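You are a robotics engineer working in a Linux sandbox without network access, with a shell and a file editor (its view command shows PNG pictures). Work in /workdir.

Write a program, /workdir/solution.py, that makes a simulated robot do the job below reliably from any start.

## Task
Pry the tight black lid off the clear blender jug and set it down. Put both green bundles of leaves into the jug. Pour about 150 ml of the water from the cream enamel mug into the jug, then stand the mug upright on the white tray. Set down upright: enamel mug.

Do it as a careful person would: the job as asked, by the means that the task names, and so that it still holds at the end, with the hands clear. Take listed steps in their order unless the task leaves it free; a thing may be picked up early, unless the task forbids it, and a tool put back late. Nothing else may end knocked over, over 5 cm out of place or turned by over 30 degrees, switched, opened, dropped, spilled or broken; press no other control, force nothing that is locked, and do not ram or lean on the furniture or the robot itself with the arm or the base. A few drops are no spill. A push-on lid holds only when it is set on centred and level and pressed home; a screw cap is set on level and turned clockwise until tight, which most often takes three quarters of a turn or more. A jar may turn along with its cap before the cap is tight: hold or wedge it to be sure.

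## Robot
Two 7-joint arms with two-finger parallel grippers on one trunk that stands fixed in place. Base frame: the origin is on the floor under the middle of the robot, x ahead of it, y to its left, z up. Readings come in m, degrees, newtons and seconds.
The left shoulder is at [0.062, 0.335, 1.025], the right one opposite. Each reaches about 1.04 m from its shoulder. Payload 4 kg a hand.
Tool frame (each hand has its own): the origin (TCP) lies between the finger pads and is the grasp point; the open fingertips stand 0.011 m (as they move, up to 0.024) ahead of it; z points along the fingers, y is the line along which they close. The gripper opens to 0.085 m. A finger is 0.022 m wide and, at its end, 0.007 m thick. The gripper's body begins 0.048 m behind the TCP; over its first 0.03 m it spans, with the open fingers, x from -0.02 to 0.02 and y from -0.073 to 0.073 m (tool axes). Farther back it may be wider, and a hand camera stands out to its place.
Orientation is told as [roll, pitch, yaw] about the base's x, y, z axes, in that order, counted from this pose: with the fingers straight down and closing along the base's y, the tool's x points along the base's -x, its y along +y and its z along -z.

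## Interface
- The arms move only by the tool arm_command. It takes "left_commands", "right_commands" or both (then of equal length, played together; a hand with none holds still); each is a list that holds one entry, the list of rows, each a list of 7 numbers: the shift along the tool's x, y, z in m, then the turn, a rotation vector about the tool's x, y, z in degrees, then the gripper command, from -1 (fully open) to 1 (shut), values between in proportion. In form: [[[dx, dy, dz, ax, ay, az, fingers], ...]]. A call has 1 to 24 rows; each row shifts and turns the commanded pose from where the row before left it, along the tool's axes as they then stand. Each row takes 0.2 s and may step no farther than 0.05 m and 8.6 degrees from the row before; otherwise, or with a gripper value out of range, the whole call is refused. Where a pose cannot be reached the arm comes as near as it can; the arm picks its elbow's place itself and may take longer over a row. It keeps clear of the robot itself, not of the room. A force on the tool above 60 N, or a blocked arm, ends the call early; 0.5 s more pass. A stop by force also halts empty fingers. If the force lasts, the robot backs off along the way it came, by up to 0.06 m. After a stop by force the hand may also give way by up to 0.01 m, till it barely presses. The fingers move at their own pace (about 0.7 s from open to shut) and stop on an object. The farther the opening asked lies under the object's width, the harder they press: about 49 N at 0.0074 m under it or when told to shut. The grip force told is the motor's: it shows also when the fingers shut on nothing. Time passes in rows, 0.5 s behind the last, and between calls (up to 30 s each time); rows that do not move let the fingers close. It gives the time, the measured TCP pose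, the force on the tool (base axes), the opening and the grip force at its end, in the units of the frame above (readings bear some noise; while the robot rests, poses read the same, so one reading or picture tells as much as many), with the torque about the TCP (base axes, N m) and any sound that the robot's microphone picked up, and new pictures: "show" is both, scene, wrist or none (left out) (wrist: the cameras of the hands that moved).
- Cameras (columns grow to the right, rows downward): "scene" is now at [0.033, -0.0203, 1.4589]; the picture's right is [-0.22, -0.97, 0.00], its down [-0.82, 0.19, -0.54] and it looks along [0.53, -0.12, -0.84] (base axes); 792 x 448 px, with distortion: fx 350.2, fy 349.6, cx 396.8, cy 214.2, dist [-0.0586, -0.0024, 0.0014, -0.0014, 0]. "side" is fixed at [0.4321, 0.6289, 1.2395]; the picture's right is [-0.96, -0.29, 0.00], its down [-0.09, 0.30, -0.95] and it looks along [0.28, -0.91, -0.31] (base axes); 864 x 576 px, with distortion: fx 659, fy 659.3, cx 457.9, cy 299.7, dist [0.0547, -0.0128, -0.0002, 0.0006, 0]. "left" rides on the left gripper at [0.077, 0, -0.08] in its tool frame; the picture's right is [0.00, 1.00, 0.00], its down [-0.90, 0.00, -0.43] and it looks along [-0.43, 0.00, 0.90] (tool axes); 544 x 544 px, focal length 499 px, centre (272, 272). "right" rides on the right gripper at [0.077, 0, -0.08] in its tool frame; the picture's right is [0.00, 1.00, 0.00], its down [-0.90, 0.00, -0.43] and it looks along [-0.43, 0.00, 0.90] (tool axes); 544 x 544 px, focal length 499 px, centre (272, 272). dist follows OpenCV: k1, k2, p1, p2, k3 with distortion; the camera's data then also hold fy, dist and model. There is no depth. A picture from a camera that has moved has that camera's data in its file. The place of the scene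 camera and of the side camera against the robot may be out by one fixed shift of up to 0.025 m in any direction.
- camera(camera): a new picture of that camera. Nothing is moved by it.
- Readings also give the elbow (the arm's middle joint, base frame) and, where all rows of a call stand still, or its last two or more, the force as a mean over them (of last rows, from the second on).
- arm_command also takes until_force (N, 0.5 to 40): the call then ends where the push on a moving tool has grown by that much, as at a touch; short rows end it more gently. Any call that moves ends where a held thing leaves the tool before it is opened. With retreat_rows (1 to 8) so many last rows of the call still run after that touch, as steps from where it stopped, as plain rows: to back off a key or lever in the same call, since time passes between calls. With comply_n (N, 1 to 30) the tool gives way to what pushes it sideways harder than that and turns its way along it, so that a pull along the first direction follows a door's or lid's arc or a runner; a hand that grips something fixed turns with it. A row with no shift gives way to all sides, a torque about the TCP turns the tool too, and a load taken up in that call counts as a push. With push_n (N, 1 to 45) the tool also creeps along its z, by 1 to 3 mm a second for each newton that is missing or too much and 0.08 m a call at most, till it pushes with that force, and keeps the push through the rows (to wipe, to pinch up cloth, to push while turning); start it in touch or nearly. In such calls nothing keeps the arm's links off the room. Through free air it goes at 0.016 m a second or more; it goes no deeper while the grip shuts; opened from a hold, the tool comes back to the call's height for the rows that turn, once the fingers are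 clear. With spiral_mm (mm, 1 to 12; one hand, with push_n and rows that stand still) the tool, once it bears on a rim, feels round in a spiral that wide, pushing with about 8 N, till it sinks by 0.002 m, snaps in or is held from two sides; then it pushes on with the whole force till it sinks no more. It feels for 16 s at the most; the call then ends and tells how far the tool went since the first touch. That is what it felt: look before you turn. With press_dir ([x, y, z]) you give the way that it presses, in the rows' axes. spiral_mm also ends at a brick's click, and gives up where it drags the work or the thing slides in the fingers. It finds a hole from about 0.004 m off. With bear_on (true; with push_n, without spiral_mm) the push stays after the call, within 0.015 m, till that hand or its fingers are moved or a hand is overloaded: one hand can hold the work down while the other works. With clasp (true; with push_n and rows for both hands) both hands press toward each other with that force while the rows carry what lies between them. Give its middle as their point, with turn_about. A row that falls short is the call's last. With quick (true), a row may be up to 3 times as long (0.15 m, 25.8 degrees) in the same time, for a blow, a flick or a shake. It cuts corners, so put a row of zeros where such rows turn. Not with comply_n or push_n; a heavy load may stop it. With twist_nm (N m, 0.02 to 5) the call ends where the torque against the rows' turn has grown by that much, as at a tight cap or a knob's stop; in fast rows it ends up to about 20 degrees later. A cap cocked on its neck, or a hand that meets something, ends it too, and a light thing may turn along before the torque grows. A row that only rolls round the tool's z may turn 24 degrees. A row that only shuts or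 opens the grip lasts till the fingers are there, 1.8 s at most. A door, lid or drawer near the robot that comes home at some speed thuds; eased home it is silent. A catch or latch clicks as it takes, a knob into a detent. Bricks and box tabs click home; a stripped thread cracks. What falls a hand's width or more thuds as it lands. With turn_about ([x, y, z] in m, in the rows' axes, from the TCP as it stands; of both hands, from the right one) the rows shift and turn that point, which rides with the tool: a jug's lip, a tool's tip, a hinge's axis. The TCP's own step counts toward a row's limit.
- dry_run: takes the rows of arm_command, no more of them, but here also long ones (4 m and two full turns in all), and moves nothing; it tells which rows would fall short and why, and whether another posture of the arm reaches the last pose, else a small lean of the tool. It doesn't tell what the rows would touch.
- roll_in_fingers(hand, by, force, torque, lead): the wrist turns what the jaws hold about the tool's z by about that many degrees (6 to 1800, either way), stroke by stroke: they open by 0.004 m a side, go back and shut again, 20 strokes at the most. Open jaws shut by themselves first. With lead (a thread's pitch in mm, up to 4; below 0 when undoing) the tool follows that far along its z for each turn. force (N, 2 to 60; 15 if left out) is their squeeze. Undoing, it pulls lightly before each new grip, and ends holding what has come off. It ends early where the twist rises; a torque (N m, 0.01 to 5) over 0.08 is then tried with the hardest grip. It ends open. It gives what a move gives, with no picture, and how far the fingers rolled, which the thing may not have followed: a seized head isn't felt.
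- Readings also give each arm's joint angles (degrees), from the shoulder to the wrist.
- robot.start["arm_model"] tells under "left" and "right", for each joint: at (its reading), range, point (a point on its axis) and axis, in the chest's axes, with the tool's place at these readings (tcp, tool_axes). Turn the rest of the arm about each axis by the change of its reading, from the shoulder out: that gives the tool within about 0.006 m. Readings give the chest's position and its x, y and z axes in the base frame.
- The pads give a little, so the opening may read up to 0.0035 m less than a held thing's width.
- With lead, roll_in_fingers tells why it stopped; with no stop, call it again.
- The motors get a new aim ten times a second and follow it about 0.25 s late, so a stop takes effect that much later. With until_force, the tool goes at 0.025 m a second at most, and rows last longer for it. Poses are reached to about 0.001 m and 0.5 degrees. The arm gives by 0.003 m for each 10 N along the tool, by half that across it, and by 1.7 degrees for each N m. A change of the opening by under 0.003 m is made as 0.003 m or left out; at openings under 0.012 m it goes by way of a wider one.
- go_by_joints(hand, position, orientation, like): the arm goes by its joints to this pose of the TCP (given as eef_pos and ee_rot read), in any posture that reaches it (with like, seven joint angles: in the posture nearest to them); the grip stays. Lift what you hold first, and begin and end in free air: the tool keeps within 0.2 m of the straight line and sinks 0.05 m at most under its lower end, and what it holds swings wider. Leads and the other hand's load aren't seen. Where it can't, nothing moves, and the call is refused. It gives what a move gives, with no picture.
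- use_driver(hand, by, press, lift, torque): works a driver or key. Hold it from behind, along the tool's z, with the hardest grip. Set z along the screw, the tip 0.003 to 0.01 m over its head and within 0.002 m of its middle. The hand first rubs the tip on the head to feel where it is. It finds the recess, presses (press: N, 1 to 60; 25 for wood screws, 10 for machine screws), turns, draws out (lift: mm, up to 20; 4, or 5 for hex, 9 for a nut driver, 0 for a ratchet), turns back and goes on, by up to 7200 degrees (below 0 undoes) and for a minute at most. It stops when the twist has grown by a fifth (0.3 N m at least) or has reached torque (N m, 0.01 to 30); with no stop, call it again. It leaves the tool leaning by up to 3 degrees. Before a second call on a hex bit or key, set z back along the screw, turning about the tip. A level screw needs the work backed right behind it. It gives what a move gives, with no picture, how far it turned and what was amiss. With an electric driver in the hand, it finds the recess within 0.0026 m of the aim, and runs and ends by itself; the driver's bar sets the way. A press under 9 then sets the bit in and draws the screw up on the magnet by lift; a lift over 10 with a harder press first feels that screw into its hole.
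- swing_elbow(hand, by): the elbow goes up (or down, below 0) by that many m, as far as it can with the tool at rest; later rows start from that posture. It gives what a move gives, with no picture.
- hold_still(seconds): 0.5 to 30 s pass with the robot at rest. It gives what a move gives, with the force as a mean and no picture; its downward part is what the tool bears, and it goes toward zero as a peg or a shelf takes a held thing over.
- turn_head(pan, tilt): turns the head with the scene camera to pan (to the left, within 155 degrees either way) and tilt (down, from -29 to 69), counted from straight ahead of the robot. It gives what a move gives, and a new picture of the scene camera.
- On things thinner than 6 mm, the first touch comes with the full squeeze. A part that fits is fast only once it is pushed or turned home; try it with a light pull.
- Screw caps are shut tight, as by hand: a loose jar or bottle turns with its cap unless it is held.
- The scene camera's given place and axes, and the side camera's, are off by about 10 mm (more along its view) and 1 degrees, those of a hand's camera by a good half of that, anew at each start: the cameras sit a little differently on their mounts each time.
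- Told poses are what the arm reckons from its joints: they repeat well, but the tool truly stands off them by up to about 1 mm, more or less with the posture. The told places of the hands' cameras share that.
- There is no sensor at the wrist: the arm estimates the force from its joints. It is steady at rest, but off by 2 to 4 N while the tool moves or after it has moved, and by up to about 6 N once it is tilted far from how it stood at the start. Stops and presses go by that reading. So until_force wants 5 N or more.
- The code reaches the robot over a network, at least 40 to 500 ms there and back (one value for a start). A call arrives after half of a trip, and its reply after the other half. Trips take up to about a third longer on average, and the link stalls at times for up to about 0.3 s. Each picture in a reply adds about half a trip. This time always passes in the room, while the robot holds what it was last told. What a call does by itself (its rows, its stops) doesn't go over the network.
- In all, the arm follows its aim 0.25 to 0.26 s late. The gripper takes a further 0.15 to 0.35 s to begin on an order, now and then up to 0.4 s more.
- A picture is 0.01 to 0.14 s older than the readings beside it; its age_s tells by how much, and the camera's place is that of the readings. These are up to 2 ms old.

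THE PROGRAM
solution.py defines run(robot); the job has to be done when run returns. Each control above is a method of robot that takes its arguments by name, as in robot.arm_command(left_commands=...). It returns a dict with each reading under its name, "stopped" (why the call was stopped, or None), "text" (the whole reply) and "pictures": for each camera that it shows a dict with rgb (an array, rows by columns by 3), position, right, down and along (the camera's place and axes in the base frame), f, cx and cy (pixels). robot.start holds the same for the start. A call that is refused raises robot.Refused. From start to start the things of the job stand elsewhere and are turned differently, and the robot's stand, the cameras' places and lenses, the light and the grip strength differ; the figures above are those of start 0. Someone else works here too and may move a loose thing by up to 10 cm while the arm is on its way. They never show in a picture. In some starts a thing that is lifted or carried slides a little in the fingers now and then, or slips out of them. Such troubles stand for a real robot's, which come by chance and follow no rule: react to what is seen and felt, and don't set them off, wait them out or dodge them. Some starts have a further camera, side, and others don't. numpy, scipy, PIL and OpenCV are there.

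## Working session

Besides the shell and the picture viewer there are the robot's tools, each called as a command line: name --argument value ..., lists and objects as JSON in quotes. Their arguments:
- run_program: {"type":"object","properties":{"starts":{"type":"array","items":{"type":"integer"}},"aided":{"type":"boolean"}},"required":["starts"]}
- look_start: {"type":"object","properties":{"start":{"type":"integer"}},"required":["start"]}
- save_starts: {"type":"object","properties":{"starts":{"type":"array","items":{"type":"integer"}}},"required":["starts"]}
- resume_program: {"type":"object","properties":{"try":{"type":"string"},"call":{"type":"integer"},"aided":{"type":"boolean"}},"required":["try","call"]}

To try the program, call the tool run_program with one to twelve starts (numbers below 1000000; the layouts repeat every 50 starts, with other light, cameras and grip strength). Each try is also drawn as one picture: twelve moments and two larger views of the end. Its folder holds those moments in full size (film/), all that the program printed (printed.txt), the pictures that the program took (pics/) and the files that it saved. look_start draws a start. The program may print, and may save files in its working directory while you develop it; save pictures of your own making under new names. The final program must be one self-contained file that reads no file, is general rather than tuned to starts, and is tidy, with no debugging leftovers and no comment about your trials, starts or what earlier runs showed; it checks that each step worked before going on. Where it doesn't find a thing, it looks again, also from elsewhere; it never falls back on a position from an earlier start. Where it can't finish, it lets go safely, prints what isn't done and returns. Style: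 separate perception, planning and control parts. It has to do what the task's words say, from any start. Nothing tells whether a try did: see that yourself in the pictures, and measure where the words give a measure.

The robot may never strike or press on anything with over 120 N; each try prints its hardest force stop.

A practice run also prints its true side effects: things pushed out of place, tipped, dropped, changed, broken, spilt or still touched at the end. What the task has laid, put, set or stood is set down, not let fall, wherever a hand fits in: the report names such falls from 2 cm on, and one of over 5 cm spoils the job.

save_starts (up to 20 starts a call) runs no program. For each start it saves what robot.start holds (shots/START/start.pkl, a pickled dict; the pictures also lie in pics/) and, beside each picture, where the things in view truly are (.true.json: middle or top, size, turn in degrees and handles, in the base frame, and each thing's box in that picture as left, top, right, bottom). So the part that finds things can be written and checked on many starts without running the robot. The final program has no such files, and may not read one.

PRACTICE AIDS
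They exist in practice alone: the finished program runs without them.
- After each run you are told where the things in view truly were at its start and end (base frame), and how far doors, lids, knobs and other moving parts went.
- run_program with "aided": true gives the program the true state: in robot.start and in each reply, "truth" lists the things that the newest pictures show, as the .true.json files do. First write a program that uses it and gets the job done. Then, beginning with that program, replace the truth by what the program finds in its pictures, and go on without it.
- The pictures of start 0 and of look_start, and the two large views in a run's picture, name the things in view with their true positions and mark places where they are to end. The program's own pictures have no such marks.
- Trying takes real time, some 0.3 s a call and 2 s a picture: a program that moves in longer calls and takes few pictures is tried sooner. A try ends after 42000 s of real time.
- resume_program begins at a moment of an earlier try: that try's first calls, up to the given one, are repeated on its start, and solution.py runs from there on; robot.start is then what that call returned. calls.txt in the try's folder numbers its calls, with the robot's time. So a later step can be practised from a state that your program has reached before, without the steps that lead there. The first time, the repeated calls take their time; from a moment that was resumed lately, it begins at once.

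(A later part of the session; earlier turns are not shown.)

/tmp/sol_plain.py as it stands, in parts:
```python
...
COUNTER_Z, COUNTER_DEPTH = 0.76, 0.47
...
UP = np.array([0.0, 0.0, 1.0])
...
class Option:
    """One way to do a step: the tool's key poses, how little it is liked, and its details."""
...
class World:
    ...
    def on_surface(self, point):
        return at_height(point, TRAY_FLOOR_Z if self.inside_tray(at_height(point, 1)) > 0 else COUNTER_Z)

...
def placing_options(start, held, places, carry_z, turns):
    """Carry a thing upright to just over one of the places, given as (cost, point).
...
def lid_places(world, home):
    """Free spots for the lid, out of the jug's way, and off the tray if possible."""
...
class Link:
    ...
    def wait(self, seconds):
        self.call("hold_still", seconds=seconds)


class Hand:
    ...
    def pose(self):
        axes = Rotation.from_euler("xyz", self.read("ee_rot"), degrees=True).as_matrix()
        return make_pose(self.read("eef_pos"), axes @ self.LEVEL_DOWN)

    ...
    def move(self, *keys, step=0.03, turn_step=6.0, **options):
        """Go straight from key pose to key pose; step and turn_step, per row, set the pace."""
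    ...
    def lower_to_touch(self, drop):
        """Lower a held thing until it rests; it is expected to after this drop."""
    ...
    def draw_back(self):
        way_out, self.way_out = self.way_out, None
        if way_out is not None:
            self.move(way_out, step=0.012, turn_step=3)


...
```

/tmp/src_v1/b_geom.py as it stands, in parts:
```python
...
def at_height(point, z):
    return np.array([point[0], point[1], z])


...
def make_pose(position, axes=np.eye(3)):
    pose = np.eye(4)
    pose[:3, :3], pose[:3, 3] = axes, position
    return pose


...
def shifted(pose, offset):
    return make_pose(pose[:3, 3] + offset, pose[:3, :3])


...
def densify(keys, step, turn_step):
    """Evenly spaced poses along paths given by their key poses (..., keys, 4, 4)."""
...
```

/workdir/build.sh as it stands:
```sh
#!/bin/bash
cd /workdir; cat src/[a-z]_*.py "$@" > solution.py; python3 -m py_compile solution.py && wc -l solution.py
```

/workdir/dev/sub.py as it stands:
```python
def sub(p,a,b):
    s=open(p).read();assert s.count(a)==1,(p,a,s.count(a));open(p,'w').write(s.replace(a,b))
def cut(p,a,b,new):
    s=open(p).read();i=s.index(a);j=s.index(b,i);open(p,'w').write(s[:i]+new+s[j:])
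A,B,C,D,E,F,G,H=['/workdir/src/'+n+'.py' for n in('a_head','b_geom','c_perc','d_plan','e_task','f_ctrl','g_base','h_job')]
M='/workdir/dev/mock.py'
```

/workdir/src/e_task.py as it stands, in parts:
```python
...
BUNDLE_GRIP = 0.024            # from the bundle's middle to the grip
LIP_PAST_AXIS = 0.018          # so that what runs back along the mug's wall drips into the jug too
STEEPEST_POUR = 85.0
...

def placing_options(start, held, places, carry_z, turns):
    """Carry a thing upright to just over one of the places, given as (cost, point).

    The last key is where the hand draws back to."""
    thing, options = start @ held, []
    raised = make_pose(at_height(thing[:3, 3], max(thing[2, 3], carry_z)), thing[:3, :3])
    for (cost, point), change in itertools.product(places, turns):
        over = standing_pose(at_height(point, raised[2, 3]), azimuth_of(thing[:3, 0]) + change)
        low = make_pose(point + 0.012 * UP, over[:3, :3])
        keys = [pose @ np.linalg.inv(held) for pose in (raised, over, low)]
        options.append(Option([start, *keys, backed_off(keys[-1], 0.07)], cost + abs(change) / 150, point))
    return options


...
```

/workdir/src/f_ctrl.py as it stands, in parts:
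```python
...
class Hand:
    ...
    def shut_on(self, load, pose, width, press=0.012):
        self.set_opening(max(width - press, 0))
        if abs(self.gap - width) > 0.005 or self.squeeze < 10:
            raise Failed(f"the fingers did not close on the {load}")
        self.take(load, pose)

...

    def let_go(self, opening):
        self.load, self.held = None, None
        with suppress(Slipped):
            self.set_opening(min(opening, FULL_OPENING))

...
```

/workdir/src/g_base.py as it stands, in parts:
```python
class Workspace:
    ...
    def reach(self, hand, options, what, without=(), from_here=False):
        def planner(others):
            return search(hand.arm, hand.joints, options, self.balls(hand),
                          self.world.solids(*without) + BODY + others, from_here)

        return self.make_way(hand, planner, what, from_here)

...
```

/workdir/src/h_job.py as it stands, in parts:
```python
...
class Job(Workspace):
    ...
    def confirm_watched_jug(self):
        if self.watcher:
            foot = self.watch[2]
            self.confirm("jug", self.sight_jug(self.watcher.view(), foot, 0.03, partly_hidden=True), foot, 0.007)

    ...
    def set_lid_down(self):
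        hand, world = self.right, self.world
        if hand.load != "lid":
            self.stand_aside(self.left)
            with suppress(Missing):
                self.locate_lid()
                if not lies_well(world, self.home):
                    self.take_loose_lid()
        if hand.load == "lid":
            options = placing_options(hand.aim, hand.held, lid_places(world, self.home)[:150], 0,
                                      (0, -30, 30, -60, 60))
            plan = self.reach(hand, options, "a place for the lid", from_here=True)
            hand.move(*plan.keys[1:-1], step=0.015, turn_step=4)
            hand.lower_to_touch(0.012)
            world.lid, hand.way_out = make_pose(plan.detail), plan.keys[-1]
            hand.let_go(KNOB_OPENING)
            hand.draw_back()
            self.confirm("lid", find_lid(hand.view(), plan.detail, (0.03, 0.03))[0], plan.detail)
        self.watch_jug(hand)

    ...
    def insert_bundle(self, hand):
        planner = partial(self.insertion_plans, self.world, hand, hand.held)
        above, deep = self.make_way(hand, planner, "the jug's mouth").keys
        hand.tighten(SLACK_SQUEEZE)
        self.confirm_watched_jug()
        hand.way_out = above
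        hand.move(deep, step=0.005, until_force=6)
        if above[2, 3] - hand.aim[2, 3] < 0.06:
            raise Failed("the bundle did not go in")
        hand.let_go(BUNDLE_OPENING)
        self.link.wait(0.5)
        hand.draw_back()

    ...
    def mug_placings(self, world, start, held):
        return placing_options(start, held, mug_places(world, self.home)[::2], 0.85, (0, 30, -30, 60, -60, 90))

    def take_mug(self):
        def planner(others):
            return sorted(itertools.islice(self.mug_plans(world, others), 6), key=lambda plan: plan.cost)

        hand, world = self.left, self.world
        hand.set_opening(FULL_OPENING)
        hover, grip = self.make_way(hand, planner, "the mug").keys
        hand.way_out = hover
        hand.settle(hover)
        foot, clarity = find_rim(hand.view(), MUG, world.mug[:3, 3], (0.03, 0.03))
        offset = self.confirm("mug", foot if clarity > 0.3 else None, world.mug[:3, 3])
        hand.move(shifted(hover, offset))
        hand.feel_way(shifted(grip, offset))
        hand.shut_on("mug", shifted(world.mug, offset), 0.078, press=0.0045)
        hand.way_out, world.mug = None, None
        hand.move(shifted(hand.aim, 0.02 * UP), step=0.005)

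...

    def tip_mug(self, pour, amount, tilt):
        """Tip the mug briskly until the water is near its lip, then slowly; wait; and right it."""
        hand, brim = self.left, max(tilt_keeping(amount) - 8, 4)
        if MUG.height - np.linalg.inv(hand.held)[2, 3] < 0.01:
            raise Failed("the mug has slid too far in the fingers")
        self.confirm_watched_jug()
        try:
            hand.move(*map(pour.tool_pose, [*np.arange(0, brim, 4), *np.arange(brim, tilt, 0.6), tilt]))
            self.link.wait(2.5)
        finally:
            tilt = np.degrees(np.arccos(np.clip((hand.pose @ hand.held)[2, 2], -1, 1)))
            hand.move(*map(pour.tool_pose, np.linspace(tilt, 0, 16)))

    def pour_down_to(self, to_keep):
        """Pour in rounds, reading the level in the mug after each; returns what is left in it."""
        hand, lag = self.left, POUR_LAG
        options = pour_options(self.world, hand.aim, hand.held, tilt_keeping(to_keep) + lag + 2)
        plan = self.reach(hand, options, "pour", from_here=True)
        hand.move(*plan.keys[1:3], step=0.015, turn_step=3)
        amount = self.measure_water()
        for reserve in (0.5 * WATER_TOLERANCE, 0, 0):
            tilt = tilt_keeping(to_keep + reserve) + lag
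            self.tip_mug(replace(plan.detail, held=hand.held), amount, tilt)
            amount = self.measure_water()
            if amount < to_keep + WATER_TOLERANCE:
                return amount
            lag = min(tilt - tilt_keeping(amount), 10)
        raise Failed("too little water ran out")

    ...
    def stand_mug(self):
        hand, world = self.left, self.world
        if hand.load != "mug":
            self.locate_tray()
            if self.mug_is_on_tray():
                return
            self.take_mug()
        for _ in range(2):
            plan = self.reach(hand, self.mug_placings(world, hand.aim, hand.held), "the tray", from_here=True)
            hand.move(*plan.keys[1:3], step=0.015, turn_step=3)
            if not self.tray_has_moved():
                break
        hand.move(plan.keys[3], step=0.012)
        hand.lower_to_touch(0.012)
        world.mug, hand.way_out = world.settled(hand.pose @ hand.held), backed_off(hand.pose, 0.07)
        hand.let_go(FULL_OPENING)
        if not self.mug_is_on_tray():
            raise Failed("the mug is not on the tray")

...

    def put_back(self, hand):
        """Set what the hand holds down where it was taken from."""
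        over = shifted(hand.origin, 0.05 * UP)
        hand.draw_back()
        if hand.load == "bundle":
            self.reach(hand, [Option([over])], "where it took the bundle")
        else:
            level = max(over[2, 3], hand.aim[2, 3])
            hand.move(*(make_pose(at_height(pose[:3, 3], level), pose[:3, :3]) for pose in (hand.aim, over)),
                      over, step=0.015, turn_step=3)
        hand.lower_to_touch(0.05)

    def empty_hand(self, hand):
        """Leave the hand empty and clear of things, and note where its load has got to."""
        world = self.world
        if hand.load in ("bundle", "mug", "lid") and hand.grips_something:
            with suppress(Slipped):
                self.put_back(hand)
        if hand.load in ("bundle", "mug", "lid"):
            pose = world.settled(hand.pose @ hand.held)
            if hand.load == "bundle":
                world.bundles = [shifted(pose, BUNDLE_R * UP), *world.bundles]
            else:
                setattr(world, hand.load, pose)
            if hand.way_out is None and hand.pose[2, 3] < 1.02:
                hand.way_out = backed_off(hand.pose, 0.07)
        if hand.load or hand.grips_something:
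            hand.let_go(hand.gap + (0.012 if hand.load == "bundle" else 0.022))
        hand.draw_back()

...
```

```bash
cd /workdir; cat > /tmp/e.py <<'E'
import sys;sys.path.insert(0,'/workdir/dev')
from sub import *
sub(F,"if abs(self.gap - width) > 0.005 or self.squeeze < 10:","if abs(self.gap - width) > 0.007 or self.squeeze < 10:")
sub(H,"0.078, press=0.0045)","0.078, press=0.006)")
sub(F,'''    def let_go(self, opening):''','''    def set_down(self, pose):
        """Lower a held thing to where it rests, a little under this pose of the tool or above it."""
        self.move(shifted(pose, 0.02 * UP), step=0.012)
        self.lower_to_touch(0.02 + PLACING_GAP)

    def let_go(self, opening):''')
sub(E,"low = make_pose(point + 0.012 * UP, over[:3, :3])","low = make_pose(point + PLACING_GAP * UP, over[:3, :3])")
sub(E,"LIP_PAST_AXIS = 0.018 ","PLACING_GAP = 0.012            # a way for setting a thing down ends this far over its place\nLIP_PAST_AXIS = 0.018 ")
sub(H,'''            options = placing_options(hand.aim, hand.held, lid_places(world, self.home)[:150], 0,
                                      (0, -30, 30, -60, 60))''','''            options = placing_options(hand.aim, hand.held, lid_places(world, self.home)[:150],
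                                      (0, -30, 30, -60, 60))''')
sub(H,'''            hand.move(*plan.keys[1:-1], step=0.015, turn_step=4)
            hand.lower_to_touch(0.012)
''','''            hand.move(*plan.keys[1:3], step=0.015, turn_step=4)
            hand.set_down(plan.keys[3])
''')
sub(H,"[::2], 0.85, (0, 30","[::2], (0, 30")
sub(E,"def placing_options(start, held, places, carry_z, turns):","def placing_options(start, held, places, turns):")
sub(E,"max(thing[2, 3], carry_z))","max(thing[2, 3], CARRY_Z))")
sub(E,"PLACING_GAP = 0.012 ","CARRY_Z = COUNTER_Z + 0.09     # the lid and the mug are carried across at least this high\nPLACING_GAP = 0.012 ")
sub(H,'''        hand.move(plan.keys[3], step=0.012)
        hand.lower_to_touch(0.012)
''','''        hand.set_down(plan.keys[3])
''')
cut(H,'    def put_back(','    def empty_hand','''    def put_back(self, hand):
        """Set what the hand holds down where it was taken from, or on the spot if it hangs low."""
        hand.draw_back()
        over, thing = shifted(hand.origin, 0.05 * UP), (hand.aim @ hand.held)[:3, 3]
        if hand.load == "bundle":
            self.reach(hand, [Option([over])], "where it took the bundle")
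        elif thing[2] < CARRY_Z - 0.02:
            return hand.lower_to_touch(thing[2] - self.world.on_surface(thing)[2])
        else:
            level = max(over[2, 3], hand.aim[2, 3])
            hand.move(*(make_pose(at_height(pose[:3, 3], level), pose[:3, :3]) for pose in (hand.aim, over)),
                      over, step=0.015, turn_step=3)
        hand.lower_to_touch(0.05)

''')
sub(H,'''        self.confirm_watched_jug()
        try:
            hand.move(*map(pour''','''        try:
            hand.move(*map(pour''')
sub(H,'''    def tip_mug(self''','''    def confirm_jug_under_mug(self, came_from):
        """Check that the jug is still there; if the mug hides it, take the mug back a little for that."""
        try:
            self.confirm_watched_jug()
        except Failed:
            over = self.left.aim
            self.left.move(densify(np.array([over, came_from]), 0.02, 4)[:11][-1], step=0.015, turn_step=3)
            self.confirm_watched_jug()
            self.left.move(over, step=0.015, turn_step=3)
            self.link.wait(1.0)

    def tip_mug(self''')
sub(H,'''            self.tip_mug(replace(''','''            self.confirm_jug_under_mug(plan.keys[1])
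            self.tip_mug(replace(''')
E
python3 /tmp/e.py; grep -n "placing_options\|lower_to_touch" src/*.py dev/mock.py; cat src/b_geom.py | sed -n 1,94p; cat dev/mock.py
```

```text
src/e_task.py:354:def placing_options(start, held, places, turns):
src/f_ctrl.py:186:    def lower_to_touch(self, drop):
src/f_ctrl.py:202:        self.lower_to_touch(0.02 + PLACING_GAP)
src/h_job.py:79:                hand.lower_to_touch((hand.aim @ hand.held)[2, 3] - world.jug[2, 3])
src/h_job.py:192:            options = placing_options(hand.aim, hand.held, lid_places(world, self.home)[:150],
src/h_job.py:298:        return placing_options(start, held, mug_places(world, self.home)[::2], (0, 30, -30, 60, -60, 90))
src/h_job.py:424:            return hand.lower_to_touch(thing[2] - self.world.on_surface(thing)[2])
src/h_job.py:429:        hand.lower_to_touch(0.05)
dev/mock.py:80:S.Hand.lower_to_touch=lambda h,d:h.move(S.shifted(h.aim,-d*S.UP))

# ======================================================================================
# Geometry
# ======================================================================================

def unit(vector):
    vector = np.asarray(vector, float)
    return vector / np.maximum(np.linalg.norm(vector, axis=-1, keepdims=True), 1e-12)


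def wrap(angle):
    return (angle + 180.0) % 360.0 - 180.0


def heading(azimuth, dip=0.0):
    """Unit vector at this azimuth, dipping below the horizon by dip."""
    azimuth, dip = np.radians(azimuth), np.radians(dip)
    return np.array([np.cos(azimuth) * np.cos(dip), np.sin(azimuth) * np.cos(dip), -np.sin(dip)])


def azimuth_of(vector):
    return float(np.degrees(np.arctan2(vector[1], vector[0])))


def at_height(point, z):
    return np.array([point[0], point[1], z])


def distance_2d(a, b):
    return float(np.hypot(a[0] - b[0], a[1] - b[1]))


def turn(axis, angle):
    return Rotation.from_rotvec(unit(axis) * np.radians(angle)).as_matrix()


def make_pose(position, axes=np.eye(3)):
    pose = np.eye(4)
    pose[:3, :3], pose[:3, 3] = axes, position
    return pose


def standing_pose(foot, yaw):
    return make_pose(foot, turn(UP, yaw))


def tool_axes(azimuth, dip):
    """Fingers along heading(azimuth, dip), closing horizontally, the camera on top."""
    along, closing = heading(azimuth, dip), heading(azimuth - 90)
    return np.column_stack([np.cross(closing, along), closing, along])


def shifted(pose, offset):
    return make_pose(pose[:3, 3] + offset, pose[:3, :3])


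def backed_off(pose, distance):
    return shifted(pose, -distance * pose[:3, 2])


def transform(pose, points):
    """Points (n, 3) carried by one pose or by an array of poses."""
    return points @ np.swapaxes(pose[..., :3, :3], -1, -2) + pose[..., None, :3, 3]


def turn_between(a, b):
    """Rotation vectors in radians, in base axes, that take poses a to poses b."""
    change = b[..., :3, :3] @ np.swapaxes(a[..., :3, :3], -1, -2)
    vectors = Rotation.from_matrix(change.reshape(-1, 3, 3)).as_rotvec()
    return vectors.reshape(change.shape[:-1])


def separation(a, b):
    """Distance and angle between poses."""
    return (np.linalg.norm(b[..., :3, 3] - a[..., :3, 3], axis=-1),
            np.degrees(np.linalg.norm(turn_between(a, b), axis=-1)))


def densify(keys, step, turn_step):
    """Evenly spaced poses along paths given by their key poses (..., keys, 4, 4)."""
    poses = [keys[..., 0, :, :]]
    for index in range(1, keys.shape[-3]):
        a, b = keys[..., index - 1, :, :], keys[..., index, :, :]
        distance, angle = separation(a, b)
        count = int(np.ceil(max(np.max(distance) / step, np.max(angle) / turn_step, 1e-6)))
        rotation = Rotation.from_rotvec(turn_between(a, b).reshape(-1, 3) / count).as_matrix()
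        rotation = rotation.reshape(a.shape[:-2] + (3, 3))
        for _ in range(count):
            pose = poses[-1].copy()
            pose[..., :3, :3] = rotation @ pose[..., :3, :3]
            pose[..., :3, 3] += (b[..., :3, 3] - a[..., :3, 3]) / count
            poses.append(pose)
    return np.stack(poses, axis=-3)

import os;os.environ['OMP_NUM_THREADS']=os.environ['OPENBLAS_NUM_THREADS']='1'
import pickle,sys,time,copy,numpy as np,traceback
sys.path.insert(0,'/workdir/dev')
from rec import S
from scipy.spatial.transform import Rotation as R
LAY=pickle.load(open('/workdir/dev/layouts.pkl','rb'))
def variant(n):
    L=copy.deepcopy(LAY[n%30])
    if n<30: return L
    r=np.random.default_rng(n)
    for _ in range(200):
        M=copy.deepcopy(L);f=M['front']
        M['jug']=(r.uniform(f+.06,f+.28),max(L['jug'][1]+r.uniform(-.04,.04),M['side']+.075),r.uniform(-180,180))
        M['mug']=(r.uniform(f+.04,f+.33),L['mug'][1]+r.uniform(-.04,.04),r.choice([0,r.uniform(-180,180)]))
        t=np.array(L['tray']);d=np.array([r.uniform(f+.14,f+.28)-t[0],r.uniform(-.04,.04),r.uniform(-12,12)+r.choice([0,180])]);M['tray']=tuple(t+d)
        T=S.turn(S.UP,d[2])[:2,:2];M['bundles']=[(*(t[:2]+d[:2]+T@(np.array(b[:2])-t[:2])),b[2]+d[2]) for b in L['bundles']]
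        w=S.World();fill(w,M)
        ok=S.clearance_along(w.jug[None],S.JUG_BALLS+[0,0,.001,0],w.solids('jug','counter'))>0.004 and w.inside_tray(w.jug[:3,3])<-.05 and w.inside_tray(w.mug[:3,3])<-.05 and S.clearance_along(w.mug[None],S.MUG_BALLS,w.solids('mug','counter'))>0.006
        if ok and all(f+.03<b[0]<f+.39 for b in M['bundles']): return M
    return L
def fill(w,L):
    sp=lambda v,z:S.standing_pose(np.array([v[0],v[1],z]),v[2] if len(v)>2 else 0)
    w.front,w.oven_side=L['front'],L['side'];w.jug=sp(L['jug'],.76);w.mug=sp(L['mug'],.76);w.tray=sp(L['tray'],.764);w.box=sp(L['box'],.76)
    w.bundles=[sp(b,.785) for b in L['bundles']];w.surveyed=True
class Robot:
    class Refused(Exception): pass
    def __init__(s,L):
        s.start=dict(L['start']);s.r=dict(s.start);s.arm={k:S.Arm(s.r['arm_model'][k],np.array(s.r['chest position'])) for k in('left','right')}
        s.q={k:np.array(s.r[k+'_joint angles'],float) for k in s.arm};s.T=0;s.calls=0
        for k in s.arm: s.put(k,s.arm[k].forward(s.q[k])[2])
        s.start=dict(s.r)
    def put(s,k,P):
        s.r[k+'_eef_pos']=P[:3,3].copy();s.r[k+'_ee_rot']=R.from_matrix(P[:3,:3]@S.Hand.LEVEL_DOWN).as_euler('xyz',degrees=True);s.r[k+'_joint angles']=s.q[k].copy();setattr(s,k,P)
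    def reply(s,**k): s.calls+=1;return dict(s.r,stopped=None,pictures={'left':0,'right':0,'scene':0},**k)
    def arm_command(s,left_commands=None,right_commands=None,**o):
        k='left' if left_commands else 'right';P=getattr(s,k);bad={}
        for row in (left_commands or right_commands)[0]:
            assert np.linalg.norm(row[:3])<=.05 and np.linalg.norm(row[3:6])<=8.6
            P=P@S.make_pose(row[:3],R.from_rotvec(row[3:6],degrees=True).as_matrix());s.T+=.2
            if np.any(row[:6]):
                s.q[k],e=s.arm[k].converge(s.q[k],P,4)
                if e>.003 or s.arm[k].slack(s.q[k])<-3: bad={'out of reach':1}
        s.r[k+'_finger_gap']=max((1-row[6])/2*.085,s.r.get(k+'_width',0));s.r[k+'_grip_force']=10*(s.r[k+'_finger_gap']>(1-row[6])/2*.085+1e-6);s.put(k,P);s.T+=.7;return s.reply(**bad)
    def go_by_joints(s,hand,position,orientation,like):
        P=S.make_pose(position,R.from_euler('xyz',orientation,degrees=True).as_matrix()@S.Hand.LEVEL_DOWN)
        q,e=s.arm[hand].converge(np.array(like),P,4);s.T+=1+np.abs(q-s.q[hand]).max()/25;s.q[hand]=q;s.put(hand,P);return s.reply()
    def camera(s,camera): return s.reply()
    def turn_head(s,**k): return s.reply()
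    def hold_still(s,seconds): s.T+=seconds;return s.reply()
G={}
S.View=lambda *a:None
S.Job.calibrate=lambda s,h:s.park(h)
def locate_room(s):
    s.overview();w=s.world;fill(w,G['L']);w.surveyed=False
    s.look(s.right,np.array([w.front+.25,w.oven_side+.2,.76]),(0.58,0.64),(55,60),-15);s.look(s.right,np.array([w.front+.44,w.oven_side,.96]),(.6,.66),(25,30),-25);s.look(s.left,S.at_height(w.box[:3,3],.83),(0.45,0.5),(70,60,50))
S.Job.locate_room=locate_room
S.Job.sight_jug=lambda s,v,near,span,**k:near
S.Job.sight_tray=lambda s,v,near:s.world.tray
S.Job.sight_bundles=lambda s,v,near,half:list(s.world.bundles)
S.find_handle=lambda ves,si:(S.azimuth_of((G['job'].world.jug if ves is S.JUG else G['job'].world.mug)[:3,0]),1)
S.find_rim=lambda v,ves,near,span:(near,1)
S.find_lid=lambda v,near,span:(near,1)
S.fit_held_mug=lambda v,e:(e,1)
S.find_water=lambda v,m:(G["ml"],m,1)
def leaves(a,jug):
    out=[np.zeros((0,3))]
    for p in G['in']:
        g=S.grid(S.ticks(p[0],.02,.004),S.ticks(p[1],.02,.004),S.ticks(.14,.036,.004));out.append(g[np.hypot(g[:,0]-p[0],g[:,1]-p[1])<.022])
    if len(G['in'])>1:
        r=np.random.default_rng(G['n']);c=S.circle(r.uniform(.015,.036),0,r.uniform(0,360));top=r.choice([0,.02,.035,.05])
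        g=S.grid(S.ticks(c[0],.02,.004),S.ticks(c[1],.02,.004),np.arange(.173,.185+top,.004));out.append(g[S.Rod(c,c+(.165+top)*S.UP,.021).distance(g)<0])
        if 'out' not in G: G['out']=1;G['log'].append('out%.0f'%(1000*top))
    return np.vstack(out)
S.find_leaves=leaves
def grip(h,width):
    h.link.robot.r[h.side+'_width']=width;h.set_opening(max(width-.004,0))
S.Hand.shut_on=lambda h,load,pose,width,press=0:(grip(h,max(width,.006)),h.take(load,pose))
S.Hand.close_gently=lambda h,*a:grip(h,.04)
S.Hand.pull_toward=lambda h,p,l:(h.move(S.densify(np.array([h.aim,p]),.003,1.5)[5]),True)[1]
S.Hand.lower_to_touch=lambda h,d:h.move(S.shifted(h.aim,-d*S.UP))
_lg=S.Hand.let_go
def let_go(h,o):
    w=G['job'].world
    if h.load=='bundle' and h.pose[2,3]>.88: G['in'].append((np.linalg.inv(w.jug)@h.pose@h.held)[:3,3]);G['log'].append('top%.0f'%(1000*(G['in'][-1][2]+.075-.185)))
    h.link.robot.r[h.side+'_width']=0;_lg(h,o)
S.Hand.let_go=let_go
_tm=S.Job.tip_mug
def tip(s,pour,amount,tilt):
    _tm(s,pour,amount,tilt);G['ml']=S.water_kept(tilt-2)
    if 'pour' not in G: G['pour']=1;G['log'].append('mug dip%.0f q1=%.0f'%(np.degrees(np.arccos(s.left.held[0,2])),s.left.joints[0]));G['log'].append('pour lip%.0f h%.0f'%(S.wrap(pour.azimuth-S.azimuth_of(np.cross(S.UP,s.left.pose[:3,1]))),1000*(pour.point[2]-s.world.jug[2,3]-.185)))
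S.Job.tip_mug=tip
_cj=S.Job.carry_jug
def cj(s,t):
    a=s.world.jug;_cj(s,t);b=s.world.jug;G['log'].append('carry(%.2f,%.2f%s %.2f/%.0f)'%(b[0,3],b[1,3],' TRAY'*bool(b[2,3]>.761),*S.separation(a,b)))
S.Job.carry_jug=cj
_tb=S.Job.take_bundle
def tb(s,h):
    _tb(s,h);o=h.origin;G['log'].append('%s dip%.0f%s roll%.0f'%(h.side[0],np.degrees(np.arccos(h.held[2,0])),'f'*bool(o[2,0]<-.05),np.degrees(np.arcsin(abs(o[2,1])))))
S.Job.take_bundle=tb
_ji=S.Job.__init__
def ji(s,r): _ji(s,r);G['job']=s
S.Job.__init__=ji
S.print=lambda *a:G['log'].append('<'+' '.join(map(str,a))+'>') if not a[0].startswith(('Poured','All')) else 0
_at=S.Job.attempt
S.Job.attempt=lambda s,step,tries=1:_at(s,step,1)
def one(n):
    G.clear();G.update(n=n,L=variant(n),log=[],ml=178+(n*37)%35,**{'in':[]});r=Robot(G['L']);t=time.process_time()
    try: S.run(r)
    except Exception: G['log'].append(traceback.format_exc()[-600:])
    w=G['job'].world
    if w.lid is not None and w.lid[2,3]>.761: G['log'].append('LIDONTRAY')
    return f"{n} T{r.T:.0f} cpu{time.process_time()-t:.0f} "+' '.join(G['log'])
if __name__=='__main__':
    from multiprocessing import Pool
    ns=eval(sys.argv[1])
    with Pool(int(os.environ.get("P",2))) as p:
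        for line in p.imap(one,ns): print(line.replace('0.','.'),flush=True)
```

```bash
cd /workdir; timeout 500 python3 dev/mock.py 'range(0,6)'; ./build.sh dev/overlay.py
```

```text
0 T390 cpu26 carry(.59,-.24 .20/120) l dip60 roll0 top74 l dip60 roll0 top74 out20 mug dip30 q1=64 pour lip45 h40 carry(.60,-.44 .20/120)
1 T330 cpu23 l dip60 roll10 top66 l dip60 roll0 top74 out0 mug dip15 q1=5 pour lip-45 h30
2 T390 cpu23 carry(.64,-.30 .29/20) l dip60f roll0 top74 l dip60f roll0 top74 out20 mug dip15 q1=63 pour lip45 h52 carry(.86,-.49 .29/20)
3 T313 cpu21 l dip75f roll10 top74 l dip60 roll0 top74 out0 mug dip15 q1=46 pour lip-90 h40
4 T301 cpu15 l dip75 roll10 top74 l dip60 roll10 top74 out50 mug dip30 q1=53 pour lip-90 h52
5 T311 cpu23 l dip75f roll0 top74 l dip60 roll0 top74 out20 mug dip15 q1=59 pour lip45 h30
2446 solution.py
```

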